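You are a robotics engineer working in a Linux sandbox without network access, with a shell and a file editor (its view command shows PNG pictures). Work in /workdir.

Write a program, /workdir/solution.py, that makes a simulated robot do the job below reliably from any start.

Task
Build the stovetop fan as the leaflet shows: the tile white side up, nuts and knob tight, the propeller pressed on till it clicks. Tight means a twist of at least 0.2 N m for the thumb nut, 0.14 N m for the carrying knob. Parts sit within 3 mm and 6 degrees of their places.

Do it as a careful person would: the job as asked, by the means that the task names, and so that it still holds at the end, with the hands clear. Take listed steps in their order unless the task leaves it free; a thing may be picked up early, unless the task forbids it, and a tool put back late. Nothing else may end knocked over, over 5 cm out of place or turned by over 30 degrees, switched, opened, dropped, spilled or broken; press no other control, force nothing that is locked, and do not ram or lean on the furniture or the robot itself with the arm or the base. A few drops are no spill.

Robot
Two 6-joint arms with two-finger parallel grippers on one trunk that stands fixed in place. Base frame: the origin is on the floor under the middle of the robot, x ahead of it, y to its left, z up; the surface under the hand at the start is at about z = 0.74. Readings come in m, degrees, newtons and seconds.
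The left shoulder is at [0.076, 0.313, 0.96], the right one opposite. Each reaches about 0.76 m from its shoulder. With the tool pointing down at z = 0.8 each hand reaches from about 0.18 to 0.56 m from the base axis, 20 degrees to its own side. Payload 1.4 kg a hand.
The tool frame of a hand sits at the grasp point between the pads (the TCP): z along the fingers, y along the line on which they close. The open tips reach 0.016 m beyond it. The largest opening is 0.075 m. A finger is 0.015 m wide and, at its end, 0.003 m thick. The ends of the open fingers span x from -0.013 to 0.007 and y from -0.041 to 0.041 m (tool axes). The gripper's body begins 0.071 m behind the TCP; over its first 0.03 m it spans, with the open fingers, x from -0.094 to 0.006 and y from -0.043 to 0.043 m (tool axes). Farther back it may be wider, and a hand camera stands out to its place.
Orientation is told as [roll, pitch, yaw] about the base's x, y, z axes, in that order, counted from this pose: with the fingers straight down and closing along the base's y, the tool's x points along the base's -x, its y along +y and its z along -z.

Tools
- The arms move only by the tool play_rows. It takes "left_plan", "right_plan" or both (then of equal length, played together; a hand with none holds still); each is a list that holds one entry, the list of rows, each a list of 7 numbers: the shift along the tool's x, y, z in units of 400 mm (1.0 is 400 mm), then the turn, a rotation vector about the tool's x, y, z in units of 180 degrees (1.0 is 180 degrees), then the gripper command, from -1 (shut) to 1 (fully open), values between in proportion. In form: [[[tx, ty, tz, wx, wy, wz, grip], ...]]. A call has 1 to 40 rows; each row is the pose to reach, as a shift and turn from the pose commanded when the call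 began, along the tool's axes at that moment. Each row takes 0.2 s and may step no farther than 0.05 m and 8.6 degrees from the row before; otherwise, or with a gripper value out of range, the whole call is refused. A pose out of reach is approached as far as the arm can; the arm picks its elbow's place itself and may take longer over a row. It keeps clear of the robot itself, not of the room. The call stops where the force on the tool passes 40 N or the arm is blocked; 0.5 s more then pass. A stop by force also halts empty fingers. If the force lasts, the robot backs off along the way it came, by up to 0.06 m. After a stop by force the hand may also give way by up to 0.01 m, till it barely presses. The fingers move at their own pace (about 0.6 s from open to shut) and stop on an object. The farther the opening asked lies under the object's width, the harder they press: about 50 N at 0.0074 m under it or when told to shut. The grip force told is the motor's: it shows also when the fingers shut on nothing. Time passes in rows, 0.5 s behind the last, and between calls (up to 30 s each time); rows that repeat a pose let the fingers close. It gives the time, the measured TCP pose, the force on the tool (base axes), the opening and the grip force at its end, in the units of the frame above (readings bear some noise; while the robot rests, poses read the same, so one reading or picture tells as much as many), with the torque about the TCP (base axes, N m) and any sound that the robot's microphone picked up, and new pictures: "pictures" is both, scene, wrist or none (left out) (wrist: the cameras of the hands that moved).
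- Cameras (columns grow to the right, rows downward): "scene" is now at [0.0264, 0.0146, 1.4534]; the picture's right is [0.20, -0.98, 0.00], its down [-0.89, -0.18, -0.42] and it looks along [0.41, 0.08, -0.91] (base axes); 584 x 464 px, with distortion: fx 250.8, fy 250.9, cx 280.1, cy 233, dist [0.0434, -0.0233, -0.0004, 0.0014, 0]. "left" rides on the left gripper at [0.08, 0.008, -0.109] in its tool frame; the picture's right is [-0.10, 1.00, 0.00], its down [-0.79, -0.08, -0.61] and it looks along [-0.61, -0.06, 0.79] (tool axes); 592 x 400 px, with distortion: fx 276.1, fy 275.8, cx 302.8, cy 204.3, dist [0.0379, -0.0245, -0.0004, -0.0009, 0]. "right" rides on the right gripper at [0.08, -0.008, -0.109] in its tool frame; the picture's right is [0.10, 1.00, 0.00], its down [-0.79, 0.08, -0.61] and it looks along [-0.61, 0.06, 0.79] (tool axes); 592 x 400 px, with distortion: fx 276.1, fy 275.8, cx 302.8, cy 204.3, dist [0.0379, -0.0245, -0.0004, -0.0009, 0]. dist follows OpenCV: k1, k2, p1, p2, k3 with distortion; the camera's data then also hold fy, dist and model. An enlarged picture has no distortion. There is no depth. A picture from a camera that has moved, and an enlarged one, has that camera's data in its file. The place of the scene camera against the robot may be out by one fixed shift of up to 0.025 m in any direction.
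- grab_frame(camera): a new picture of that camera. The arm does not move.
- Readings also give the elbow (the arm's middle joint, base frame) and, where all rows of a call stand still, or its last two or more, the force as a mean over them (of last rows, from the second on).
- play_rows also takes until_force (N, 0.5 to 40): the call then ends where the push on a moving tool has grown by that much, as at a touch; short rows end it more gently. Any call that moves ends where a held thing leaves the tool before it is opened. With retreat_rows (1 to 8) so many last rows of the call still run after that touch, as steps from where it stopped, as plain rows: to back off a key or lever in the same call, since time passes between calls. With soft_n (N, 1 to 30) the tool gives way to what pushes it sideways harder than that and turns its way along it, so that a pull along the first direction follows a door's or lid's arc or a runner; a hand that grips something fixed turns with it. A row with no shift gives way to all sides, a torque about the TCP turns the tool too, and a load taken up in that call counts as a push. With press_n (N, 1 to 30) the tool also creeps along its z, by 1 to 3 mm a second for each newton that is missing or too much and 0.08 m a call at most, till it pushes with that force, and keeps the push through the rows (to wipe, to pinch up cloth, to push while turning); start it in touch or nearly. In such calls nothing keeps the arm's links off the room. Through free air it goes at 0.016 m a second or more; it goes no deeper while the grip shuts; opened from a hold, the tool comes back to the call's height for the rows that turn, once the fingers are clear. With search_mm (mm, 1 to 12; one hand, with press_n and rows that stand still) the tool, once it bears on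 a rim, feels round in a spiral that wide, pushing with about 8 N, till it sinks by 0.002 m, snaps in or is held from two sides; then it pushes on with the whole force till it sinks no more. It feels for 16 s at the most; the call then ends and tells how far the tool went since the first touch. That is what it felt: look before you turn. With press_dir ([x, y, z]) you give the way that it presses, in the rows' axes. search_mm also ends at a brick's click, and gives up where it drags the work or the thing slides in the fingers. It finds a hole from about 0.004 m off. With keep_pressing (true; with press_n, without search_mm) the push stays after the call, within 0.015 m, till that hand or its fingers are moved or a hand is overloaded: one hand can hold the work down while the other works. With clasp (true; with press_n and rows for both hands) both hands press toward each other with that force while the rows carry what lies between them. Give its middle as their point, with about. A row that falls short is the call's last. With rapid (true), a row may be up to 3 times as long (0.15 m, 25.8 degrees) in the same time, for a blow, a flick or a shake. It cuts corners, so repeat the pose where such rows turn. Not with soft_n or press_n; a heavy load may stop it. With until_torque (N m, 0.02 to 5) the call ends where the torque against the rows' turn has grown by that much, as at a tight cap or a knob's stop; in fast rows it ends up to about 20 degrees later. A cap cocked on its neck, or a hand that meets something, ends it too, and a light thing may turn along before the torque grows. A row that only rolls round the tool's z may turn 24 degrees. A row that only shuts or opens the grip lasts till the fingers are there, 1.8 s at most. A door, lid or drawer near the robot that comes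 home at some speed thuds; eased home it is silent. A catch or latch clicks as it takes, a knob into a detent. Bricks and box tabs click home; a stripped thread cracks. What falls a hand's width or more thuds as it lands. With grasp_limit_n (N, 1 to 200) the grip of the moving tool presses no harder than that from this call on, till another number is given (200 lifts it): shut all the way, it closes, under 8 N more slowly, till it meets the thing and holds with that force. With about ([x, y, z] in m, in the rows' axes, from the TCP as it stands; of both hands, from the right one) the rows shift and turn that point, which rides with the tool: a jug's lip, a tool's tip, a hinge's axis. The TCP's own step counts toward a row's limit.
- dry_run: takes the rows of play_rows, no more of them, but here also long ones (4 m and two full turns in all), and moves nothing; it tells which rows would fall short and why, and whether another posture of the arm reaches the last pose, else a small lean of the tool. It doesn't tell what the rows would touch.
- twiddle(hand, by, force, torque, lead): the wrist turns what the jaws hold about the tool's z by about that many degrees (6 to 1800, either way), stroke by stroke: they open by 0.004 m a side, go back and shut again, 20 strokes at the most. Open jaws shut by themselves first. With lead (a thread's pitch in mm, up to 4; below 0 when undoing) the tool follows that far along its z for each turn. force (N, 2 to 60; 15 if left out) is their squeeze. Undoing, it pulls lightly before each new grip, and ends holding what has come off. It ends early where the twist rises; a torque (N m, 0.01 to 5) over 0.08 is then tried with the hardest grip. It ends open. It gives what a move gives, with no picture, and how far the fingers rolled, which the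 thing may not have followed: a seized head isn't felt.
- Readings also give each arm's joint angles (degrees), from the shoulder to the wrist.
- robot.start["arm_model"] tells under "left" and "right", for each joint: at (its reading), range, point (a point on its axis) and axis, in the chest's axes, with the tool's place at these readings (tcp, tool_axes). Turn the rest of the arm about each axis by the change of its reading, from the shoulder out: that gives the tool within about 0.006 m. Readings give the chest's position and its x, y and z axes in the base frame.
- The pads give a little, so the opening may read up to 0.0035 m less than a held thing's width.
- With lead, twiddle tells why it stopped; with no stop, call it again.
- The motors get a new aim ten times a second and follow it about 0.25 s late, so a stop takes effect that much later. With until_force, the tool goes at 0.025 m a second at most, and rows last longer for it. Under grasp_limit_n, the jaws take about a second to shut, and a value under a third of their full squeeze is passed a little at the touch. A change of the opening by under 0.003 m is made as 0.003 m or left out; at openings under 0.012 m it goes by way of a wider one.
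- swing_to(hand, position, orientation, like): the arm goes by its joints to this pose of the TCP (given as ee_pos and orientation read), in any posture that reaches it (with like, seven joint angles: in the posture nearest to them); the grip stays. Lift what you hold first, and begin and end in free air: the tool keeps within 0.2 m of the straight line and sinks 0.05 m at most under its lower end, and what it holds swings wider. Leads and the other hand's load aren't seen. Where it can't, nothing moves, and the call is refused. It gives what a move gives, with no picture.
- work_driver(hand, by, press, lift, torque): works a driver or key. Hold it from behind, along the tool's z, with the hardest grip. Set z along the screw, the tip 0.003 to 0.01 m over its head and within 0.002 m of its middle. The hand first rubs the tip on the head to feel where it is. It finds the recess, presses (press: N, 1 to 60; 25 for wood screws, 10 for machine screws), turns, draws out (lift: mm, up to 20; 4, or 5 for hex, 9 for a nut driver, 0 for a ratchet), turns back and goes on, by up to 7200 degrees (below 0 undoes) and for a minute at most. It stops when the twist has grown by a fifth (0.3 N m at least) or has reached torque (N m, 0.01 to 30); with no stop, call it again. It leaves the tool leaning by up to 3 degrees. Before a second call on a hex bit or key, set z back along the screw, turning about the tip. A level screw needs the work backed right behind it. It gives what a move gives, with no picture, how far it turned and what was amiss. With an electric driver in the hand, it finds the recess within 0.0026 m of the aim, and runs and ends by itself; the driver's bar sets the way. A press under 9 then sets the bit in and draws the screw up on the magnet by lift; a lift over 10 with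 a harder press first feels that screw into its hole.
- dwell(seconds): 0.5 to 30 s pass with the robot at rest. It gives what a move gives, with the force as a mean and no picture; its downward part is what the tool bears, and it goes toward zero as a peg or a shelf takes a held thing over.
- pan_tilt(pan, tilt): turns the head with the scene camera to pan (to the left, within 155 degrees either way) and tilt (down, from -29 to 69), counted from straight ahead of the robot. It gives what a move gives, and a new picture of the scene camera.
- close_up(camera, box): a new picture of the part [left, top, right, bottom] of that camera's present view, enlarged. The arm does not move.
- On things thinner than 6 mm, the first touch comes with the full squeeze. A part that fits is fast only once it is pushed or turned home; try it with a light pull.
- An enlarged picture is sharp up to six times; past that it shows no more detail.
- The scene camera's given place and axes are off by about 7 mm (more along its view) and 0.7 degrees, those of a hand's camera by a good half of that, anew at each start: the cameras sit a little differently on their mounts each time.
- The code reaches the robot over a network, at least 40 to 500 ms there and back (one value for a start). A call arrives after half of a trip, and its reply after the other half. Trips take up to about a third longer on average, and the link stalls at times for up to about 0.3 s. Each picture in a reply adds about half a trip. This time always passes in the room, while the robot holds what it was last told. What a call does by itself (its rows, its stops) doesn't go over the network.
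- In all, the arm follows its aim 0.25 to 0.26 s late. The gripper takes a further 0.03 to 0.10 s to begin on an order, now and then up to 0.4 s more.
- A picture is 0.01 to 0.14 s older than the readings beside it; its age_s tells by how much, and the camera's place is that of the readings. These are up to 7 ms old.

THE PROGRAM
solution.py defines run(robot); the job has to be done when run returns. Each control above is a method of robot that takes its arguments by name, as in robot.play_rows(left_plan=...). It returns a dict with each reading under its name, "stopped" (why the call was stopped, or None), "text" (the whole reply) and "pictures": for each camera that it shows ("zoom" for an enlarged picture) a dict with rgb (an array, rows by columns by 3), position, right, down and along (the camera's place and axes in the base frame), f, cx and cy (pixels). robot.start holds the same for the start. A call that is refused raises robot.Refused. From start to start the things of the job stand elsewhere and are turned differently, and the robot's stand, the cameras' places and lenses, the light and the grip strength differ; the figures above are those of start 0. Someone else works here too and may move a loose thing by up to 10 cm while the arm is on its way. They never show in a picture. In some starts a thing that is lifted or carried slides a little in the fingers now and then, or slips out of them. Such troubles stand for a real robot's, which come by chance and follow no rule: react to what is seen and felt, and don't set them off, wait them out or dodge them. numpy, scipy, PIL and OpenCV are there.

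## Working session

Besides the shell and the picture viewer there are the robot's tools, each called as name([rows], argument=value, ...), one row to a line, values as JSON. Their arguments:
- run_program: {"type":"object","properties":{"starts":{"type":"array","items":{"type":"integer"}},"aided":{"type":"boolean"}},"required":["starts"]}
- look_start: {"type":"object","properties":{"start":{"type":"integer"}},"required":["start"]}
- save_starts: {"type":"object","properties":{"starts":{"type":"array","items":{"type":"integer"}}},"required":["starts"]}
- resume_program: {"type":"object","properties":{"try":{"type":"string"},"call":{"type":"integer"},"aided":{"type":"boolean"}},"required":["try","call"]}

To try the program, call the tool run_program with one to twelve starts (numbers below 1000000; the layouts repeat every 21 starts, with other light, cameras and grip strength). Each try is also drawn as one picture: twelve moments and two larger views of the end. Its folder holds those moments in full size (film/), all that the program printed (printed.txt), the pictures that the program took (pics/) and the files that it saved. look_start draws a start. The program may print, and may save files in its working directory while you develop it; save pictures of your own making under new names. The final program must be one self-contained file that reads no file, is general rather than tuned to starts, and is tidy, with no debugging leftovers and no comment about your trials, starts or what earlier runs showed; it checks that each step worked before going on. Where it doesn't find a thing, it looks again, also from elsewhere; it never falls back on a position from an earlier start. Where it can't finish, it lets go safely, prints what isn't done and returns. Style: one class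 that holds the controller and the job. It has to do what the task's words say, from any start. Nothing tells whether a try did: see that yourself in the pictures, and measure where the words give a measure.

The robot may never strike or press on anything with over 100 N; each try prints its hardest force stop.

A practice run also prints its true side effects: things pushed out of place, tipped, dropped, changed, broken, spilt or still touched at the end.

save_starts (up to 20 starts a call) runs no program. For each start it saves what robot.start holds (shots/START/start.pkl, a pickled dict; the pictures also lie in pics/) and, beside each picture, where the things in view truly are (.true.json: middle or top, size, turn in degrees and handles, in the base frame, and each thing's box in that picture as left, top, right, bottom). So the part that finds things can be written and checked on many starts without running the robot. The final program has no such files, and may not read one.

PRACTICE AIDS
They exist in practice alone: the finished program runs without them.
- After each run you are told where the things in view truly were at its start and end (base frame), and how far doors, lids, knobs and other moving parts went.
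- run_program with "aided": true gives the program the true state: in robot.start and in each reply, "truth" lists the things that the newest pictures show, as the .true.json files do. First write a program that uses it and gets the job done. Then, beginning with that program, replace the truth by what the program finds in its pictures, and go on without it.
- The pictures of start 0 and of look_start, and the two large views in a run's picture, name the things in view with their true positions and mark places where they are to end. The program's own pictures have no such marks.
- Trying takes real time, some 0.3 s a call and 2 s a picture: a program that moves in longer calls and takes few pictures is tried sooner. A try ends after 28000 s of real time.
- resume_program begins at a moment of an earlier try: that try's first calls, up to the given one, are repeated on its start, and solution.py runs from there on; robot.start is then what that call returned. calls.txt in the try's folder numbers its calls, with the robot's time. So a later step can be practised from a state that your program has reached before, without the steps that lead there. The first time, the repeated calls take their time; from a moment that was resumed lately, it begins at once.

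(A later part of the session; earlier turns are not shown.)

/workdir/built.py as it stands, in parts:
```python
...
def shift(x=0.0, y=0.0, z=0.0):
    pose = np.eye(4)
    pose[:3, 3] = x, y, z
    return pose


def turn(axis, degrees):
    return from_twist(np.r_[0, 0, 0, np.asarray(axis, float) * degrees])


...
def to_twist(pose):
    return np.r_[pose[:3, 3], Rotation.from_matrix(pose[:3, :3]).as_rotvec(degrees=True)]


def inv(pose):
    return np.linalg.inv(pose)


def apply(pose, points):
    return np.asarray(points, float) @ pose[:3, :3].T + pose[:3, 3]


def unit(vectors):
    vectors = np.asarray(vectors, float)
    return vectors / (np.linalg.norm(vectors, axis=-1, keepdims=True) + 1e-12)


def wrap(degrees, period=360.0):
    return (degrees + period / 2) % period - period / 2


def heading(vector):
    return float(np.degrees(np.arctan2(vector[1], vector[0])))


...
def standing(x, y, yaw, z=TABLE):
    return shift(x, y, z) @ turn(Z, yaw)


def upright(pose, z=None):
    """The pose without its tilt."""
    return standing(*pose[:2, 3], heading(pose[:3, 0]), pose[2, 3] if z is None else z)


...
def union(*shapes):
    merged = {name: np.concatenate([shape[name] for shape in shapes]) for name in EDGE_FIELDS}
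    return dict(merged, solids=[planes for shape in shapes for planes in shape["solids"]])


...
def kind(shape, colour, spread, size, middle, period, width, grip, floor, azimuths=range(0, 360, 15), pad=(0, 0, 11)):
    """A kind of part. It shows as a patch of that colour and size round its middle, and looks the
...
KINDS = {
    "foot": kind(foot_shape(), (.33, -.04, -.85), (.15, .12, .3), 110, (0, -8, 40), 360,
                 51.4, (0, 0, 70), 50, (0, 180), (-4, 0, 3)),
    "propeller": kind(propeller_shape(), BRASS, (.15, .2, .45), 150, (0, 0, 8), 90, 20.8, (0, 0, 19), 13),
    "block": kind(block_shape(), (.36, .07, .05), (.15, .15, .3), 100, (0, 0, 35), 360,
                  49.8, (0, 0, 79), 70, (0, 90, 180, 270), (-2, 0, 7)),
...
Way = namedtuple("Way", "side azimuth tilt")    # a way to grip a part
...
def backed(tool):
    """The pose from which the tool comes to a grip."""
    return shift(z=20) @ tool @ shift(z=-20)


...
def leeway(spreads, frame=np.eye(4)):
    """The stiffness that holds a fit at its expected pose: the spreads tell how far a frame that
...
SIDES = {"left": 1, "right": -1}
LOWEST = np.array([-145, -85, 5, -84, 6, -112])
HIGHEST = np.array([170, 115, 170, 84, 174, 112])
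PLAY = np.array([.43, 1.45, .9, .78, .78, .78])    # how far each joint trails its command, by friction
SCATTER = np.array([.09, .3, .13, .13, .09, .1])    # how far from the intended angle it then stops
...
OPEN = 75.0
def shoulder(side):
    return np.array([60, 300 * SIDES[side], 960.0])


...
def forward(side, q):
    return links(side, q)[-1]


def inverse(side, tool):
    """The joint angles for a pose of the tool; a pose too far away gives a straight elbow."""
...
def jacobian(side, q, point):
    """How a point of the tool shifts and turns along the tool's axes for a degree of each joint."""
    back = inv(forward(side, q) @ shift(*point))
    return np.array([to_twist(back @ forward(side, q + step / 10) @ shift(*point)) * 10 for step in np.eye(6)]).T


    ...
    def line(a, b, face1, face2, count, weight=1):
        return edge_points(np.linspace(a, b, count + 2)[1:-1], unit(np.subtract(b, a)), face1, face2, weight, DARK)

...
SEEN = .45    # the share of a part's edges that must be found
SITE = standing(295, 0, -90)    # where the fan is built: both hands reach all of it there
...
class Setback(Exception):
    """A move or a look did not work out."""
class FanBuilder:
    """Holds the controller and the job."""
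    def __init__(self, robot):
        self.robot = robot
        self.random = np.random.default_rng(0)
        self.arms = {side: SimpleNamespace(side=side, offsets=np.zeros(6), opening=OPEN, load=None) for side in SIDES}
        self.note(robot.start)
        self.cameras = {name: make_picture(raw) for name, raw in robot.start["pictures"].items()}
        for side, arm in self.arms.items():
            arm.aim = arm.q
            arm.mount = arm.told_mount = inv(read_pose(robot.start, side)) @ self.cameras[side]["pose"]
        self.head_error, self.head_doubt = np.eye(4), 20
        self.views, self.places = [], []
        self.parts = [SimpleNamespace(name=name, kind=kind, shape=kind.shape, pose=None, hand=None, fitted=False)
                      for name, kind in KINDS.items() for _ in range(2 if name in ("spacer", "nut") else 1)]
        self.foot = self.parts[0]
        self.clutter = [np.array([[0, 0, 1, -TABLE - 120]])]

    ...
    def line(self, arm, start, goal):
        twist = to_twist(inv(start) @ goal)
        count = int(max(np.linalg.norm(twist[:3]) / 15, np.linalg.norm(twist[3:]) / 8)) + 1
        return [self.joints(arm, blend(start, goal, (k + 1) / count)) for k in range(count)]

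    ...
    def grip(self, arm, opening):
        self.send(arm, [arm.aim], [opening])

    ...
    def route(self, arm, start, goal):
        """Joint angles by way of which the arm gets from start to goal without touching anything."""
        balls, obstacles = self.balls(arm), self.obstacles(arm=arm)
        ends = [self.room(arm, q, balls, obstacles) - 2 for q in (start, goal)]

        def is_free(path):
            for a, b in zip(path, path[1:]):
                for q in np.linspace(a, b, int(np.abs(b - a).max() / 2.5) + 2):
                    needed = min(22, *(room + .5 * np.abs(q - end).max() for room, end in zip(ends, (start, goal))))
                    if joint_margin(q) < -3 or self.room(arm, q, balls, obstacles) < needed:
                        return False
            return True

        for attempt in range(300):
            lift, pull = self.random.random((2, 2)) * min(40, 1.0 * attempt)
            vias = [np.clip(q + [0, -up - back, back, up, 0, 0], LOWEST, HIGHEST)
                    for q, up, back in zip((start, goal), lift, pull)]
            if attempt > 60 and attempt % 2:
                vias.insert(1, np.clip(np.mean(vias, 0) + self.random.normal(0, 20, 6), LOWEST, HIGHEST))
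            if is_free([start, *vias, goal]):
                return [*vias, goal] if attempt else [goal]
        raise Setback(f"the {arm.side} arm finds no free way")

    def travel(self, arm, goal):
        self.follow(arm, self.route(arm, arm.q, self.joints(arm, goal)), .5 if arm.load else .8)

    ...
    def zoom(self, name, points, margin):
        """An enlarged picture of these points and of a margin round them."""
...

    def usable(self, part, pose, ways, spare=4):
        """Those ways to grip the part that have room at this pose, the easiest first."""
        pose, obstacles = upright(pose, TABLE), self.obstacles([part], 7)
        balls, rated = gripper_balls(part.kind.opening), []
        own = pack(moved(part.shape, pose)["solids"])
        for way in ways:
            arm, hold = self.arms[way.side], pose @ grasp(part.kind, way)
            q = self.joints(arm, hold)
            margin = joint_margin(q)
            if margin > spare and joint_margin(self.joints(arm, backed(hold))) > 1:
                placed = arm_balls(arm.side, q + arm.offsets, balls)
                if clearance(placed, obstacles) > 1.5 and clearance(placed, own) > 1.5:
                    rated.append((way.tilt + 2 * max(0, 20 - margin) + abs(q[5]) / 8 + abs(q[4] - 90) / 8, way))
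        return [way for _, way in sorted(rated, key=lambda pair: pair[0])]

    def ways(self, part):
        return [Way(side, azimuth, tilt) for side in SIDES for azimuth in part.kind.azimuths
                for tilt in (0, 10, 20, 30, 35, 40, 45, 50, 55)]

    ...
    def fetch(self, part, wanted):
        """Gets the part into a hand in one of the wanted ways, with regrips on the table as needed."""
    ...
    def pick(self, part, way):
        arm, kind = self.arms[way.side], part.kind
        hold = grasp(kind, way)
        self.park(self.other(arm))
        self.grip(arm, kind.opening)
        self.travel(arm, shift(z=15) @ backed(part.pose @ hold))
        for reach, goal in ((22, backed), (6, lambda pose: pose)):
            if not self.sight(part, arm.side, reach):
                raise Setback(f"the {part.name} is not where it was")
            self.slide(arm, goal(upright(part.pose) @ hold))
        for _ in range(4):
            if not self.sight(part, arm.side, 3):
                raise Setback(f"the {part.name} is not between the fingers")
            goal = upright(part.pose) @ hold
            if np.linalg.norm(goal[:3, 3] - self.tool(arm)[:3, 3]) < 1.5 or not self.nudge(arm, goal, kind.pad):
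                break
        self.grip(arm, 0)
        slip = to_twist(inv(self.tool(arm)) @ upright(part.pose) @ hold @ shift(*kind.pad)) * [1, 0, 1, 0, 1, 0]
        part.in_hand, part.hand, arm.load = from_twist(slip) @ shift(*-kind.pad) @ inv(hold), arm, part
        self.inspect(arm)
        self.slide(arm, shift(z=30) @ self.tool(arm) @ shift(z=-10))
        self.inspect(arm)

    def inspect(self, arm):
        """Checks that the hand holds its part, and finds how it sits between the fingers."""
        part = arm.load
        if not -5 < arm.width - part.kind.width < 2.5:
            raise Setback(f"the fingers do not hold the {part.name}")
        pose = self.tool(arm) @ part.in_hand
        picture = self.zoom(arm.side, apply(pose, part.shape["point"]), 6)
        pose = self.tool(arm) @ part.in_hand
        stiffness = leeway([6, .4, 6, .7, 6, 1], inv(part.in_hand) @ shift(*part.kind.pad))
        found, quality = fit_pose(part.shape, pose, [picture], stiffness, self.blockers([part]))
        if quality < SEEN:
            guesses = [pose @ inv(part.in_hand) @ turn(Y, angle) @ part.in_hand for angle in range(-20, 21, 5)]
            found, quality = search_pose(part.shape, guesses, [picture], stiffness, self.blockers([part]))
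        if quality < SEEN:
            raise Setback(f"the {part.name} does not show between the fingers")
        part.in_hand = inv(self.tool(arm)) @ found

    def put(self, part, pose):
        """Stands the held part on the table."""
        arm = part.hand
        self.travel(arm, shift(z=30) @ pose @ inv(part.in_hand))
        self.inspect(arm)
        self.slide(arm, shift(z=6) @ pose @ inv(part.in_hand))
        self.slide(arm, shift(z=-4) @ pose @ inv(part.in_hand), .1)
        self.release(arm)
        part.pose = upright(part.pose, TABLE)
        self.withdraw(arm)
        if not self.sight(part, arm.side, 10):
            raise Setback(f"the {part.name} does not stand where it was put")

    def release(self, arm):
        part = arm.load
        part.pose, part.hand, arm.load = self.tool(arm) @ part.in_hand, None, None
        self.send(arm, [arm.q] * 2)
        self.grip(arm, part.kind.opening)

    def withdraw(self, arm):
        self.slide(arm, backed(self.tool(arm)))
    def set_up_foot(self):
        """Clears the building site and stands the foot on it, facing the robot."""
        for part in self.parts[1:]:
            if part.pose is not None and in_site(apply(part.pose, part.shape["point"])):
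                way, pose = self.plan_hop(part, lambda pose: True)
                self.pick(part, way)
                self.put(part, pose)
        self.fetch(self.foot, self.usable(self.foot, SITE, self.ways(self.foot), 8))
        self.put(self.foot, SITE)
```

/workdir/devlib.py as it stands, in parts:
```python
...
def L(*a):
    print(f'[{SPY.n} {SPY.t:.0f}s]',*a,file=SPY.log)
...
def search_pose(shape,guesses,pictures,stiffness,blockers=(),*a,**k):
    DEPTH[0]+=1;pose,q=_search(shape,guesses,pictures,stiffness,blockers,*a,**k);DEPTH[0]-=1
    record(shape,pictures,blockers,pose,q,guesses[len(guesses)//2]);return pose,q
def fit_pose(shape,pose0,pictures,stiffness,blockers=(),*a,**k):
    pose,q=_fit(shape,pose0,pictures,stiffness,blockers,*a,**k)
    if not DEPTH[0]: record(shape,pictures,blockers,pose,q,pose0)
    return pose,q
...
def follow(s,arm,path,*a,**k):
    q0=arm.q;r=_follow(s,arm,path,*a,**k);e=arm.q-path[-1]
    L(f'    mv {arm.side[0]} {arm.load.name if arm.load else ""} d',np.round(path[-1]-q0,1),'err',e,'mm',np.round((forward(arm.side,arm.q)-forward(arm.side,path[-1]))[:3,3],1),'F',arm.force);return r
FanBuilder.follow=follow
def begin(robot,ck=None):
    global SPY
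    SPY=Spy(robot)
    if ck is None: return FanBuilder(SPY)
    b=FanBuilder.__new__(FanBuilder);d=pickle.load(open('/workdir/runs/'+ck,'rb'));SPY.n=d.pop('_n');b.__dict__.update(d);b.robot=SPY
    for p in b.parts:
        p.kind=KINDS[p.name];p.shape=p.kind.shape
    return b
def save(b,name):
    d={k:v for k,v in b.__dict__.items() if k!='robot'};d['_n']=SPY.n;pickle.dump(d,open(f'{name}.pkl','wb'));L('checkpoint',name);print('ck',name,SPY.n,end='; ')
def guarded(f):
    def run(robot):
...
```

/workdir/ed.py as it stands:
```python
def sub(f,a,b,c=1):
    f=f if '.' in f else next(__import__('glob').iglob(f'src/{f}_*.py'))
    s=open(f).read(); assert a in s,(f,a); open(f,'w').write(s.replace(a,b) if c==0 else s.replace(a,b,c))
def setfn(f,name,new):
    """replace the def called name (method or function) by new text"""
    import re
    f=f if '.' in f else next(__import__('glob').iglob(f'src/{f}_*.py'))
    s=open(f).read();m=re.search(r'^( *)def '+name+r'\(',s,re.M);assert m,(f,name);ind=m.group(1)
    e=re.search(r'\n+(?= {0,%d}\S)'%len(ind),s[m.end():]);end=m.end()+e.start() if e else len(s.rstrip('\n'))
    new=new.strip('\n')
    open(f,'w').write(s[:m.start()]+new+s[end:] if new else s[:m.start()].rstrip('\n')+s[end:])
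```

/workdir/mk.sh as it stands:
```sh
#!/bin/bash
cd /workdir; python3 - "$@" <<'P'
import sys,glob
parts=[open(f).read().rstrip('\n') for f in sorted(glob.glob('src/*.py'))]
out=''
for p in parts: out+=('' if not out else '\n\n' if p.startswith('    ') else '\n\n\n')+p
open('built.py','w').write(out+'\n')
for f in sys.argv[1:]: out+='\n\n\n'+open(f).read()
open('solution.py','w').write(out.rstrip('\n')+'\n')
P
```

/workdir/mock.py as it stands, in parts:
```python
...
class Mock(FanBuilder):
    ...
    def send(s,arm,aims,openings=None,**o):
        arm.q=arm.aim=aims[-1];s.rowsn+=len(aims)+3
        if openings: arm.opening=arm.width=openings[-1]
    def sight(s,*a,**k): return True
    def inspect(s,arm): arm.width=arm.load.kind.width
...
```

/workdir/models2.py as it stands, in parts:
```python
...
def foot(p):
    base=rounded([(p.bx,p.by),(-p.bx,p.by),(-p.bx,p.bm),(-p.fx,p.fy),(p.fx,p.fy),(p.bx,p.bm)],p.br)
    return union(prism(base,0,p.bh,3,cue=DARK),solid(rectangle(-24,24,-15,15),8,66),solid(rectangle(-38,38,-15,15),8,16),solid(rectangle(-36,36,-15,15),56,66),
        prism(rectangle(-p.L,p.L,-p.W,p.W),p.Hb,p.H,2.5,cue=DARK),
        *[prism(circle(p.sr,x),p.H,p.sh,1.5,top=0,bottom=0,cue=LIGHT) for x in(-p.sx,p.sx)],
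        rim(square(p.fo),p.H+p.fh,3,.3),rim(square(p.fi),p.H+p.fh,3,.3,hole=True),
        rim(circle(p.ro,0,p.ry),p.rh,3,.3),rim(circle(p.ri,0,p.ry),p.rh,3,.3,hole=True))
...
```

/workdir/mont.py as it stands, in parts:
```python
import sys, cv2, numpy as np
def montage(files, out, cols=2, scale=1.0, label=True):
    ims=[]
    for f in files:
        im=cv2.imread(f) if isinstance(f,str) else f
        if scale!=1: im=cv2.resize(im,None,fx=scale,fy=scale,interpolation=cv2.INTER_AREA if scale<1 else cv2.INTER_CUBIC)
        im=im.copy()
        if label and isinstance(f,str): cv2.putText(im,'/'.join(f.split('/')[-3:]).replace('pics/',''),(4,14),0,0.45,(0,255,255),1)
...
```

```bash
cd /workdir && python3 - <<'E'
from ed import *
sub('k','opening=OPEN, load=None) for side in SIDES}','opening=OPEN, load=None,\n                                           sag=np.zeros(6), moves=np.full(6, 2)) for side in SIDES}')
setfn('k','lead','''
    def lead(self, arm, path, pace):
        """The aims that take the joints along a path in spite of their friction and sag."""
        def steps(a, b, share):
            twist = to_twist(inv(forward(arm.side, a)) @ forward(arm.side, b))
            size = max(np.linalg.norm(twist[:3]) / 40, np.linalg.norm(twist[3:]) / 7, np.abs(b - a).max() / 6)
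            return int(size / share) + 1

        last, aims = arm.q, [arm.aim]
        for q in path:
            ahead = PLAY * np.sign(q - last) * (np.abs(q - last) > .02) - arm.sag
            for aim in np.linspace(last, q, steps(last, q, pace) + 1)[1:] + ahead:
                aims += list(np.linspace(aims[-1], aim, steps(aims[-1], aim, 1) + 1)[1:])
            last = q
        return aims[1:]
''')
setfn('k','follow','''
    def follow(self, arm, path, pace=.7, free=True):
        """Moves along a path of joint angles. What a move in free air ends off tells the sag."""
        before, aims = [arm.q, *path][-2], self.lead(arm, path, pace)
        if self.send(arm, aims + [aims[-1]] * 2 + [path[-1] - arm.sag]):
            raise Setback(f"the {arm.side} arm was stopped")
        moved = (np.abs(path[-1] - before) > .2) & free
        arm.moves = arm.moves + moved
        arm.sag = np.clip(arm.sag + (arm.q - path[-1]) * moved / np.clip(arm.moves, 1, 4), -3.5, 3.5)
''')
setfn('k','slide','''
    def slide(self, arm, goal, pace=.4, free=True):
        """Moves the tool along a straight line."""
        self.follow(arm, self.line(arm, self.tool(arm), goal), pace, free)
''')
setfn('k','nudge','''
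    def nudge(self, arm, goal, point, weights, free=True):
        """A small correction with those joints that do more good than their scatter does harm. The
        weights tell how much shifts and turns at that point of the tool matter, in the base's axes."""
        now = self.tool(arm) @ shift(*point)
        axes = weights @ np.kron(np.eye(2), now[:3, :3])
        error = axes @ to_twist(inv(now) @ goal @ shift(*point))
        effect = axes @ jacobian(arm.side, arm.q + arm.offsets, point)
        choices = []
        for used in list(map(np.array, itertools.product((False, True), repeat=6)))[1:]:
            step = np.linalg.lstsq(effect * used, error, rcond=None)[0] * used
            choices.append((np.sum((error - effect @ step) ** 2) + np.sum((effect * used * SCATTER) ** 2), step))
        self.follow(arm, [arm.q + min(choices, key=lambda choice: choice[0])[1]], .4, free)
''')
sub('k','''        def is_free(path):''','''        def is_free(path, spare):''')
sub('k','''min(22, *(room + .5 * np.abs(q - end).max() for room, end in zip(ends, (start, goal))))''','''min(spare, *(room + spare / 50 * np.abs(q - end).max()
                                          for room, end in zip(ends, (start, goal))))''')
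sub('k','''            lift, pull = self.random.random((2, 2)) * min(40, 1.0 * attempt)
            vias = [np.clip(q + [0, -up - back, back, up, 0, 0], LOWEST, HIGHEST)
                    for q, up, back in zip((start, goal), lift, pull)]
            if attempt > 60 and attempt % 2:
                vias.insert(1, np.clip(np.mean(vias, 0) + self.random.normal(0, 20, 6), LOWEST, HIGHEST))
            if is_free([start, *vias, goal]):
''','''            vias = []
            for end in (start, goal):
                up, back = self.random.random(2) * min(250, 6 * attempt)
                tool = forward(arm.side, end)
                inward = unit((shoulder(arm.side) - tool[:3, 3]) * [1, 1, 0])
                vias.append(np.clip(inverse(arm.side, shift(*Z * up + inward * back / 2) @ tool), LOWEST, HIGHEST))
            if attempt > 60 and attempt % 2:
                vias.insert(1, np.clip(np.mean(vias, 0) + self.random.normal(0, 20, 6), LOWEST, HIGHEST))
            if is_free([start, *vias, goal], np.interp(attempt, (80, 250), (22, 5))):
''')
sub('m','''            goal = upright(part.pose) @ hold
            if np.linalg.norm(goal[:3, 3] - self.tool(arm)[:3, 3]) < 1.5 or not self.nudge(arm, goal, kind.pad):
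                break
''','''            goal = upright(part.pose) @ hold
            if np.linalg.norm(apply(goal, kind.pad) - apply(self.tool(arm), kind.pad)) < 1.5 + way.tilt / 40:
                break
            self.nudge(arm, goal, kind.pad, np.diag([1, 1, 1, .7, .7, .7]), False)
''')
sub('m','''        for reach, goal in ((22, backed), (6, lambda pose: pose)):
            if not self.sight(part, arm.side, reach):
                raise Setback(f"the {part.name} is not where it was")
            self.slide(arm, goal(upright(part.pose) @ hold))
''','''        if not self.sight(part, arm.side, 22):
            raise Setback(f"the {part.name} is not where it was")
        self.slide(arm, backed(upright(part.pose) @ hold))
        if not self.sight(part, arm.side, 6):
            raise Setback(f"the {part.name} has gone")
        self.slide(arm, upright(part.pose) @ hold, free=False)
''')
sub('m','''        self.inspect(arm)
        self.slide(arm, shift(z=30) @ self.tool(arm) @ shift(z=-10))
''','''        self.inspect(arm)
        arm.bare_sag, arm.moves = arm.sag, np.full(6, 0 if kind.size > 50 else 2)
        self.slide(arm, shift(z=40) @ self.tool(arm) @ shift(z=-10))
''')
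sub('m','''pose @ inv(part.in_hand), .1)''','''pose @ inv(part.in_hand), .1, False)''')
sub('m','''        self.send(arm, [arm.q] * 2)
''','''        arm.sag = arm.bare_sag
        self.send(arm, [arm.q - arm.sag] * 2)
''')
sub('m','''rated.append((way.tilt + 2 * max(0, 20 - margin) + abs(q[5]) / 8 + abs(q[4] - 90) / 8, way))
        return [way for _, way in sorted(rated, key=lambda pair: pair[0])]''','''rated.append((way.tilt + 2 * max(0, 20 - margin) + abs(q[5]) / 8 + abs(q[4] - 90) / 8, way))
        rated.sort(key=lambda pair: pair[0])
        return [way for effort, way in rated if effort < rated[0][0] + choice]''')
sub('m','def usable(self, part, pose, ways, spare=4):','def usable(self, part, pose, ways, spare=4, choice=25):')
sub('m','self.usable(self.foot, SITE, self.ways(self.foot), 8)','self.usable(self.foot, SITE, self.ways(self.foot), 8, 100)')
open('src/n_fitting.py','w').write('''    # ------------------------------------------------------------ fitting parts to the fan

    def look_at_fan(self, arm, point, reach=4):
        """Finds the fan with the hand's camera, most exactly round this point of it."""
        fan = self.foot
        pictures = [self.zoom(arm.side, apply(fan.pose, fan.shape["point"]), reach + 3),
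                    self.zoom(arm.side, apply(fan.pose, [point]), 36)]
        stiffness, blockers = leeway([20, 20, 5, 1, 1, 5]), self.blockers([fan])
        pose, quality = fit_pose(fan.shape, fan.pose, pictures, stiffness, blockers, min(reach, 4))
        if quality < SEEN or reach > 4:
            guesses = [fan.pose @ turn(Z, yaw) for yaw in range(-9, 10, 3)]
            pose, quality = search_pose(fan.shape, guesses, pictures, stiffness, blockers, 20)
        if quality < SEEN:
            raise Setback("the fan does not show")
        fan.pose = pose
        return pictures[1]

    def watch(self, arm, seat, reach=4):
        """Looks at the fan and at the held part. Gives the part's pose as seen from its seat."""
        part = arm.load
        point = apply(inv(self.foot.pose) @ self.tool(arm) @ part.in_hand, part.kind.middle * [1, 1, 0])
        picture = self.look_at_fan(arm, point, reach)
        self.inspect(arm, picture if part.kind.size < 50 else None)
        return inv(self.foot.pose @ seat) @ self.tool(arm) @ part.in_hand

    def hand_for(self, arm, seat):
        """The tool's pose that has the held part at this place on the fan; a round part keeps its turn."""
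        part, goal = arm.load, self.foot.pose @ seat
        yaw = heading((inv(goal) @ self.tool(arm) @ part.in_hand)[:3, 0])
        return goal @ turn(Z, yaw - wrap(yaw, part.kind.period or 1e-3)) @ inv(part.in_hand)

    def stroke(self, arm):
        """How the held part's underside moves for a degree of the shoulder, which alone lowers it most surely."""
        point = arm.load.in_hand[:3, 3]
        return self.tool(arm)[:3, :3] @ jacobian(arm.side, arm.q + arm.offsets, point)[:3, 1]

    def line_up(self, arm, entry, exact):
        """Brings the held part just over the entry, so that a stroke of the shoulder takes it in."""
        for attempt in range(16):
            self.watch(arm, entry)
            slope = self.stroke(arm) / self.stroke(arm)[2]
            goal, point = shift(*slope * 4) @ self.hand_for(arm, entry), arm.load.in_hand[:3, 3]
            weights = np.diag([1, 1, .2, .5, .5, arm.load.kind.size / 100 if arm.load.kind.period else .05])
            weights[:2, 2] = -slope[:2]
            now = self.tool(arm) @ shift(*point)
            error = weights @ np.kron(np.eye(2), now[:3, :3]) @ to_twist(inv(now) @ goal @ shift(*point))
            if np.hypot(*error[:2]) < exact * (1 + attempt / 10) and np.abs(error[2:]).max() < .55 + attempt / 30:
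                return
            self.nudge(arm, goal, point, weights)
        raise Setback(f"the {arm.load.name} does not come to rest over its place")

    def enter(self, arm, seat, rise, depth, exact):
        """Lowers the held part till it is that deep in what guides it to its seat."""
        entry = seat @ shift(z=rise)
        for _ in range(6):
            self.slide(arm, shift(z=6) @ self.hand_for(arm, entry))
            self.line_up(arm, entry, exact)
            height = (inv(self.foot.pose @ entry) @ self.tool(arm) @ arm.load.in_hand)[2, 3]
            self.follow(arm, [arm.q + np.eye(6)[1] * (height + depth + 3) / -self.stroke(arm)[2]], .1, False)
            if self.watch(arm, entry)[2, 3] < -depth / 2:
                return
        raise Setback(f"the {arm.load.name} does not go in")

    def bring(self, part, seat, rise, stances):
        """Fetches the part and holds it over its seat; a stance is the way of the hand there."""
        turns = range(0, 360, part.kind.period or 15)
        wanted = {Way(side, (azimuth - yaw) % 360, tilt): yaw for side, azimuth, tilt in stances for yaw in turns}
        way = self.fetch(part, list(wanted))
        arm = part.hand
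        self.travel(arm, shift(z=rise + 25) @ self.foot.pose @ seat @ turn(Z, wanted[way]) @ inv(part.in_hand))
        self.watch(arm, seat, 15)
        return arm

    def insert(self, part, seat, rise, stances, exact):
        arm = self.bring(part, seat, rise, stances)
        self.enter(arm, seat, rise, min(rise, 4), exact)
        for _ in range(4):
            if self.watch(arm, seat)[2, 3] < 1:
                break
            self.slide(arm, shift(z=-2) @ self.hand_for(arm, seat), .15, False)
        self.release(arm, part.kind.width + 10)
        self.withdraw(arm)
        self.confirm(arm, part, seat)

    def confirm(self, arm, part, seat):
        """Checks that the part sits in its place, and counts it to the fan from now on."""
        fan = self.foot
        yaw = heading((inv(fan.pose @ seat) @ part.pose)[:3, 0])
        seat = seat @ turn(Z, yaw - wrap(yaw, part.kind.period or 1e-3))
        part.pose = fan.pose @ seat
        self.look_at_fan(arm, apply(seat, part.kind.middle))
        picture = self.zoom(arm.side, apply(fan.pose @ seat, part.shape["point"]), 8)
        part.pose, quality = fit_pose(part.shape, fan.pose @ seat, [picture], leeway([3, 3, 3, 3, 3, 3]),
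                                      self.blockers([part]))
        error = to_twist(inv(fan.pose @ seat) @ part.pose)
        if quality < SEEN or np.linalg.norm(error[:3]) > 2.5 or np.hypot(*error[3:5]) > 4:
            raise Setback(f"the {part.name} does not sit in its place")
        fan.shape = union(fan.shape, moved(part.shape, seat @ standing(*error[[0, 1, 5]], 0)))
        self.parts = [other for other in self.parts if other is not part]
''')
sub('m','def inspect(self, arm):','def inspect(self, arm, picture=None):')
sub('m','''        pose = self.tool(arm) @ part.in_hand
        picture = self.zoom(arm.side, apply(pose, part.shape["point"]), 6)
''','''        picture = picture or self.zoom(arm.side, apply(self.tool(arm) @ part.in_hand, part.shape["point"]), 6)
''')
sub('m','def release(self, arm):','def release(self, arm, opening):')
sub('m','''        self.grip(arm, part.kind.opening)

    def withdraw''','''        self.grip(arm, opening)

    def withdraw''')
sub('m','self.release(arm)','self.release(arm, part.kind.opening)')
sub('devlib.py',"'F',arm.force)","'F',arm.force,'sag',np.round(arm.sag,1))")
sub('devlib.py','''    for p in b.parts:
        p.kind=KINDS[p.name];p.shape=p.kind.shape
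''','''    for p in b.parts:
        p.kind=KINDS[p.name]
        if p is not b.foot or len(b.parts)==11: p.shape=p.kind.shape
    for a in b.arms.values():
        if not hasattr(a,'sag'): a.sag=np.zeros(6);a.moves=np.full(6,2)
''')
sub('devlib.py','def begin(','''_watch=FanBuilder.watch
def watch(s,arm,seat,*a,**k):
    r=_watch(s,arm,seat,*a,**k);L('WATCH',arm.load.name,r[:3,3],'tilt',np.round(np.degrees(r[:2,2]),1),f'yaw {heading(r[:3,0]):.1f} w {arm.width}');return r
FanBuilder.watch=watch
def part(b,name): return next(p for p in b.parts if p.name==name)
def begin(''')
E
cat > dev_b.py <<'E'
@guarded
def run(robot):
    b=begin(robot,'014_start1/site.pkl')
    st=lambda az,ts:[(s,az,t) for s in SIDES for t in ts]
    b.insert(part(b,'tile'),shift(0,0,73.2),1.5,st(90,(0,10,20)),.6);save(b,'tile')
    b.insert(part(b,'spacer'),shift(60,0,73.2),30,st(90,(0,10,20)),.4)
    b.insert(part(b,'spacer'),shift(-60,0,73.2),30,st(90,(0,10,20)),.4);save(b,'spacers')
    b.insert(part(b,'thermometer'),shift(0,-57.9,7),4.1,st(90,(38,)),.6);save(b,'thermo')
E
./mk.sh devlib.py dev_b.py;  python3 mock.py 0 3 14; grep -n "" runs/014_start1/calls.txt | sed -n '88,93p'
```

```text
88:88 159.5 s play_rows
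89:89 160.7 s play_rows
90:90 163.3 s play_rows
91:91 163.6 s close_up
92:92 165.8 s play_rows
93:93 170.0 s play_rowsTraceback (most recent call last):
  File "/workdir/mock.py", line 30, in <module>
    try: b.set_up_foot()
         ~~~~~~~~~~~~~^^
  File "<string>", line 1151, in set_up_foot
  File "/workdir/mock.py", line 25, in pick
    def pick(s,part,way): s.hist.append(f'{part.name[:3]}:{way.side[0]}{way.azimuth:.0f}/{way.tilt}');super().pick(part,way)
                                                                                                      ~~~~~~~~~~~~^^^^^^^^^^
  File "<string>", line 1085, in pick
  File "<string>", line 848, in travel
  File "<string>", line 768, in follow
  File "<string>", line 760, in lead
AttributeError: 'types.SimpleNamespace' object has no attribute 'sag'
```

resume_program(try="014_start1", call=91)

```text
start 1: the program ran to its end; ended at 269 s after 101 calls; force stops 0; side effects: fan tile is still touched; picture: runs/015_start1/film.png
truly, at the start (base frame, m): fan foot middle [0.314, -0.025, 0.791], turned -60.0 degrees; round thermometer middle [0.57, -0.135, 0.747], turned -151.0 degrees; thermo tile middle [0.479, 0.093, 0.745], turned -38.0 degrees; finned block middle [0.587, 0.217, 0.79], turned -105.0 degrees; fan motor middle [0.453, -0.207, 0.755], turned -101.0 degrees; insulating spacer middle [0.545, 0.029, 0.745], turned 3.0 degrees; insulating spacer middle [0.477, 0.157, 0.745], turned 69.0 degrees; thumb nut middle [0.508, -0.279, 0.747], turned -176.0 degrees; thumb nut middle [0.381, -0.318, 0.747], turned 40.0 degrees; carrying knob middle [0.672, -0.027, 0.754], turned -23.0 degrees; propeller middle [0.539, -0.455, 0.755], turned 47.0 degrees
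truly, at the end (base frame, m): fan foot middle [0.287, 0.01, 0.791], turned -89.0 degrees; round thermometer middle [0.57, -0.135, 0.747], turned -151.0 degrees; thermo tile middle [0.306, 0.009, 0.822], turned 1.0 degrees; finned block middle [0.587, 0.217, 0.79], turned -105.0 degrees; fan motor middle [0.453, -0.207, 0.755], turned -101.0 degrees; insulating spacer middle [0.477, 0.157, 0.745], turned 69.0 degrees; thumb nut middle [0.508, -0.279, 0.747], turned -176.0 degrees; thumb nut middle [0.381, -0.318, 0.747], turned 40.0 degrees; carrying knob middle [0.672, -0.027, 0.754], turned -23.0 degrees; propeller middle [0.539, -0.455, 0.755], turned 47.0 degrees
EXC Setback('the tile does not go in')
```

```bash
cd /workdir && grep -v "  fit\|  mv" runs/015_start1/log.txt | cut -c1-170
```

```text
[105 185s] WATCH tile [-2.55  1.43 25.4 ] tilt [0.8 0.3] yaw -179.9 w 39.300000000000004
[108 189s] WATCH tile [0.3 0.6 4.5] tilt [0.5 0.3] yaw -179.5 w 39.300000000000004
[111 191s] WATCH tile [1.26 1.5  4.38] tilt [ 0.3 -0.1] yaw -179.7 w 39.300000000000004
[114 194s] WATCH tile [0.74 1.   2.18] tilt [ 0.5 -0.1] yaw -179.6 w 39.300000000000004
[117 197s] WATCH tile [-0.54 -1.49  2.58] tilt [ 0.6 -0.1] yaw 179.9 w 39.300000000000004
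[120 200s] WATCH tile [0.41 2.2  3.55] tilt [ 0.6 -0.2] yaw 179.7 w 39.300000000000004
[123 202s] WATCH tile [1.04 1.49 3.75] tilt [ 0.4 -0. ] yaw 179.4 w 39.300000000000004
[126 206s] WATCH tile [0.64 1.05 2.22] tilt [0.4 0.2] yaw 179.4 w 39.300000000000004
[129 208s] WATCH tile [-0.34 -1.62  1.23] tilt [-0.1  4.5] yaw 179.9 w 39.300000000000004
[132 211s] WATCH tile [ 0.03 -1.58  2.2 ] tilt [-0.1  9.1] yaw -179.9 w 39.300000000000004
[135 214s] WATCH tile [0.6  4.81 8.43] tilt [ -0.4 -13.3] yaw -179.4 w 39.300000000000004
[138 218s] WATCH tile [ 1.53  2.52 10.34] tilt [-0.9  0.1] yaw -179.1 w 39.300000000000004
[141 221s] WATCH tile [1.36 2.41 5.98] tilt [-0.8  0.5] yaw -179.8 w 39.300000000000004
[144 223s] WATCH tile [0.43 3.3  5.49] tilt [-0.2 -0.4] yaw 179.9 w 39.300000000000004
[147 226s] WATCH tile [1.87 1.62 5.94] tilt [-0.6  0.3] yaw 179.7 w 39.300000000000004
[150 229s] WATCH tile [0.91 0.63 2.4 ] tilt [-0.3  0.5] yaw 179.7 w 39.300000000000004
[153 232s] WATCH tile [-1.62  0.58  4.27] tilt [0.3 0. ] yaw 179.8 w 39.300000000000004
[156 234s] WATCH tile [1.93 2.45 4.03] tilt [-0.5 -0.2] yaw -179.8 w 39.300000000000004
[159 237s] WATCH tile [2.05 2.25 4.21] tilt [-0.5 -0.1] yaw -179.8 w 39.300000000000004
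[162 240s] WATCH tile [2.16 2.02 4.28] tilt [-0.5 -0.1] yaw -179.4 w 39.300000000000004
[165 242s] WATCH tile [0.84 0.9  4.66] tilt [-0.2  0.2] yaw -179.7 w 39.300000000000004
[168 245s] WATCH tile [-0.52 -0.48 -0.13] tilt [0.3 0.6] yaw -179.8 w 39.300000000000004
[171 248s] WATCH tile [-0.76  0.84  3.37] tilt [ 0.4 -0.2] yaw -179.9 w 39.300000000000004
[174 251s] WATCH tile [1.82 1.9  3.28] tilt [-0.4 -0.4] yaw -180.0 w 39.300000000000004
[177 253s] WATCH tile [1.41 1.31 3.5 ] tilt [-0.2 -0. ] yaw -179.6 w 39.300000000000004
[180 256s] WATCH tile [1.01 0.83 2.25] tilt [-0.  0.] yaw -179.6 w 39.300000000000004
[183 259s] WATCH tile [ 2.45 -2.32  4.73] tilt [0.3 0.2] yaw 179.9 w 39.300000000000004
[186 262s] WATCH tile [ 1.56 -0.96  4.77] tilt [0.2 0.1] yaw 179.6 w 39.300000000000004
[189 264s] WATCH tile [1.22 1.26 4.39] tilt [ 0.6 -0.8] yaw 179.9 w 39.300000000000004
[192 268s] WATCH tile [ 0.39 -1.29  1.54] tilt [0.8 1.7] yaw -179.8 w 39.300000000000004
[192 268s] Traceback (most recent call last):
  File "solution.py", line 1325, in run
    try: f(robot)
         ~^^^^^^^
  File "solution.py", line 1336, in run
    b.insert(part(b,'tile'),shift(0,0,73.2),1.5,st(90,(0,10,20)),.6);save(b,'tile')
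    ~~~~~~~~^^^^^^^^^^^^^^^^^^^^^^^^^^^^^^^^^^^^^^^^^^^^^^^^^^^^^^^^
  File "solution.py", line 1231, in insert
    self.enter(arm, seat, rise, min(rise, 4), exact)
    ~~~~~~~~~~^^^^^^^^^^^^^^^^^^^^^^^^^^^^^^^^^^^^^^
  File "solution.py", line 1217, in enter
    raise Setback(f"the {arm.load.name} does not go in")
<run_path>.Setback: the tile does not go in
```

```bash
cd /workdir && sed -n '/^\[102/,/^\[132/p' runs/015_start1/log.txt | cut -c1-190; python3 mont.py tmp/m.png 2 1 runs/015_start1/fits/0126*.jpg runs/015_start1/fits/0129_fan1.jpg
```

```text
[102 179s]   fit tile q=0.87 at [465.02  85.95 780.65] yaw 51.4 tilt 0.8 d [ 0.03 -0.02 -0.03 -0.   -0.12  0.07]
[103 185s]     mv l tile d [ 17.7 -28.6  37.7  -9.4  -0.9  56.5] err [-0.13  0.47 -0.13  0.13  0.2  -0.09] mm [ 0.6  1.4 -2.6] F [-0.1  0.1 -1.6] sag [ 0.   0.2  0.4 -0.2  0.   0. ]
[105 185s]   fit foot q=0.72 at [293.15   0.47 739.19] yaw -89.8 tilt 0.7 d [ 1.55 -1.38 -1.19 -0.1  -0.35  0.03]
[105 185s]   fit foot q=0.72 at [293.15   0.47 739.19] yaw -89.8 tilt 0.7 d [ 1.55 -1.37 -1.19 -0.1  -0.34  0.03]
[105 185s]   fit tile q=0.59 at [294.03   4.04 837.76] yaw 90.3 tilt 0.2 d [ 0.01  0.27  0.39  0.2  -0.01  0.02]
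[105 185s] WATCH tile [-2.55  1.43 25.4 ] tilt [0.8 0.3] yaw -179.9 w 39.300000000000004
[106 189s]     mv l tile d [ 0.3  0.9  2.8 -4.5 -0.3  0.2] err [ 0.11  0.4  -0.38  0.15  0.3   0.33] mm [ 0.6 -0.6 -1.2] F [ 0.9  1.1 -1.7] sag [ 0.   0.3  0.3 -0.1  0.   0. ]
[108 189s]   fit foot q=0.70 at [293.24   0.13 739.12] yaw -89.9 tilt 0.8 d [ 0.34  0.08 -0.07  0.07 -0.09 -0.1 ]
[108 189s]   fit tile q=0.64 at [293.3    0.77 818.32] yaw 90.6 tilt 0.2 d [ 0.04 -0.   -0.13  0.3  -0.08  0.08]
[108 189s] WATCH tile [0.3 0.6 4.5] tilt [0.5 0.3] yaw -179.5 w 39.300000000000004
[109 191s]     mv l tile d [ 0.   0.   0.  -0.3 -0.2 -0.5] err [ 0.03  0.11 -0.18  0.15  0.17  0.34] mm [ 0.4 -0.2 -0.1] F [ 0.8 -1.5 -1.3] sag [ 0.   0.3  0.3 -0.1  0.   0.1]
[111 191s]   fit foot q=0.70 at [293.3   -0.29 739.08] yaw -89.9 tilt 0.8 d [ 0.42  0.06 -0.05  0.02 -0.04  0.  ]
[111 191s]   fit tile q=0.61 at [294.25  -0.55 818.18] yaw 90.5 tilt 0.7 d [-0.01 -0.06  0.01 -0.17 -0.01  0.  ]
[111 191s] WATCH tile [1.26 1.5  4.38] tilt [ 0.3 -0.1] yaw -179.7 w 39.300000000000004
[112 194s]     mv l tile d [0.  1.4 0.  0.  0.  0. ] err [-0.09 -0.95 -0.09  0.14  0.02 -0.03] mm [ 1.9 -1.   6.4] F [-2.1  3.5  0. ] sag [ 0.   0.3  0.3 -0.1  0.   0.1]
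[114 194s]   fit foot q=0.69 at [293.08   0.68 738.59] yaw -89.8 tilt 0.7 d [-0.97 -0.22 -0.48 -0.16  0.1   0.09]
[114 194s]   fit tile q=0.67 at [293.75   0.76 815.48] yaw 90.6 tilt 0.3 d [ 0.01 -0.07 -0.09 -0.13 -0.03  0.05]
[114 194s] WATCH tile [0.74 1.   2.18] tilt [ 0.5 -0.1] yaw -179.6 w 39.300000000000004
[115 197s]     mv l tile d [-0.1 -0.8  0.5  0.  -0.4 -0.5] err [-0.1   0.74 -0.57  0.34  0.29 -0.24] mm [ 1.4  0.9 -2.6] F [ 1.5 -0.2 -1.6] sag [ 0.   0.5  0.2 -0.1  0.1  0.1]
[117 197s]   fit foot q=0.70 at [293.97   0.91 739.36] yaw -89.6 tilt 0.7 d [-0.22  0.9   0.77  0.06 -0.06  0.17]
[117 197s]   fit tile q=0.58 at [292.07   2.35 816.62] yaw 90.3 tilt 0.4 d [ 0.04  1.58  0.26 -0.24  0.04  0.23]
[117 197s] WATCH tile [-0.54 -1.49  2.58] tilt [ 0.6 -0.1] yaw 179.9 w 39.300000000000004
[118 200s]     mv l tile d [ 0.   0.  -0.5  0.   0.2  0. ] err [-0.07  0.04  0.09  0.05  0.14 -0.06] mm [ 0.1  1.2 -0.6] F [ 0.3 -0.5 -0.3] sag [ 0.   0.5  0.2 -0.1  0.1  0.1]
[120 200s]   fit foot q=0.69 at [294.43   0.9  739.15] yaw -89.6 tilt 0.8 d [ 0.01  0.46 -0.22  0.05 -0.01  0.01]
[120 200s]   fit tile q=0.65 at [296.15   1.44 817.41] yaw 90.1 tilt 0.6 d [-0.04 -1.51 -0.14  0.28 -0.08 -0.25]
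[120 200s] WATCH tile [0.41 2.2  3.55] tilt [ 0.6 -0.2] yaw 179.7 w 39.300000000000004
[121 202s]     mv l tile d [ 0.   0.   0.   0.  -0.4 -0.2] err [-0.01  0.01 -0.06  0.17  0.12 -0.14] mm [0.1 0.7 0.2] F [-0.5  1.3 -1.3] sag [ 0.   0.5  0.2 -0.1  0.2  0.1]
[123 202s]   fit foot q=0.69 at [293.96   1.19 739.15] yaw -89.6 tilt 0.7 d [-0.3  -0.47  0.01 -0.02  0.03 -0.03]
[123 202s]   fit tile q=0.66 at [295.     1.06 817.61] yaw 89.8 tilt 0.5 d [ 0.01 -0.04 -0.09 -0.06 -0.04  0.06]
[123 202s] WATCH tile [1.04 1.49 3.75] tilt [ 0.4 -0. ] yaw 179.4 w 39.300000000000004
[124 206s]     mv l tile d [0.  1.3 0.  0.  0.  0. ] err [-0.05 -0.97 -0.07  0.03 -0.03 -0.05] mm [ 1.9 -1.6  6.5] F [-0.5  1.2  0.9] sag [ 0.   0.5  0.2 -0.1  0.2  0.1]
[126 206s]   fit foot q=0.68 at [293.91   1.14 738.78] yaw -89.6 tilt 0.7 d [ 0.04 -0.05 -0.36 -0.08 -0.03  0.02]
[126 206s]   fit tile q=0.66 at [294.63   1.45 815.7 ] yaw 89.8 tilt 0.3 d [-0.01  0.01  0.03  0.    0.08 -0.  ]
[126 206s] WATCH tile [0.64 1.05 2.22] tilt [0.4 0.2] yaw 179.4 w 39.300000000000004
[127 208s]     mv l tile d [-0.1 -1.   0.8 -0.2 -0.2  0.5] err [-0.13  0.52 -0.04 -0.35 -0.09 -0.31] mm [ 0.9  0.2 -3.3] F [ 1.1 -0.9 -0.8] sag [ 0.   0.7  0.2 -0.1  0.1 -0. ]
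[129 208s]   fit foot q=0.70 at [293.52   0.5  739.4 ] yaw -89.7 tilt 0.8 d [ 0.65 -0.4   0.61  0.09  0.02 -0.1 ]
[129 208s]   fit tile q=0.59 at [291.44   1.73 815.31] yaw 90.2 tilt 4.2 d [-0.05  2.56 -0.97  4.27  0.06 -0.02]
[129 208s] WATCH tile [-0.34 -1.62  1.23] tilt [-0.1  4.5] yaw 179.9 w 39.300000000000004
[130 211s]     mv l tile d [ 1.4 -2.8  3.1 -3.3  3.3  1.5] err [-0.11  0.04  0.13 -0.06 -0.02 -0.06] mm [ 0.1  0.9 -0.8] F [-0.9  0.2 -2. ] sag [-0.   0.7  0.2 -0.1  0.1 -0. ]
[132 211s]   fit foot q=0.76 at [293.61   0.06 739.41] yaw -89.8 tilt 0.8 d [ 0.44  0.09  0.    0.01  0.01 -0.08][ WARN:0@0.015] global loadsave.cpp:275 findDecoder imread_('runs/015_start1/fits/0129_fan1.jpg'): can't open/read file: check file path/integrity
Traceback (most recent call last):
  File "/workdir/mont.py", line 17, in <module>
    montage(sys.argv[4:],sys.argv[1],int(sys.argv[2]),float(sys.argv[3]))
    ~~~~~~~^^^^^^^^^^^^^^^^^^^^^^^^^^^^^^^^^^^^^^^^^^^^^^^^^^^^^^^^^^^^^^
  File "/workdir/mont.py", line 7, in montage
    im=im.copy()
       ^^^^^^^
AttributeError: 'NoneType' object has no attribute 'copy'
```

View /workdir/tmp/m.png

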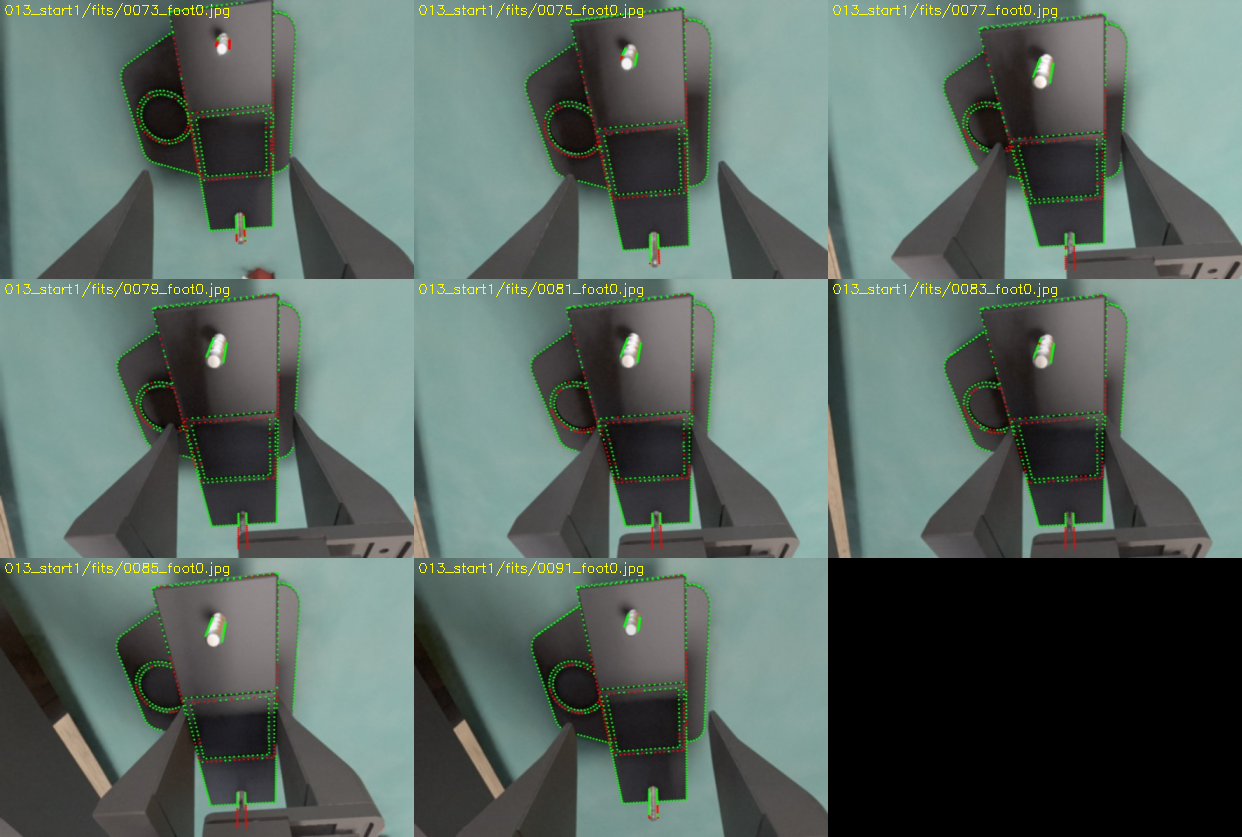

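```bash
cd /workdir && rm tmp/m.png; python3 mont.py tmp/m.png 2 1 runs/015_start1/fits/0126*.jpg runs/015_start1/fits/0102_tile0.jpg
```

```text
(no output)
```

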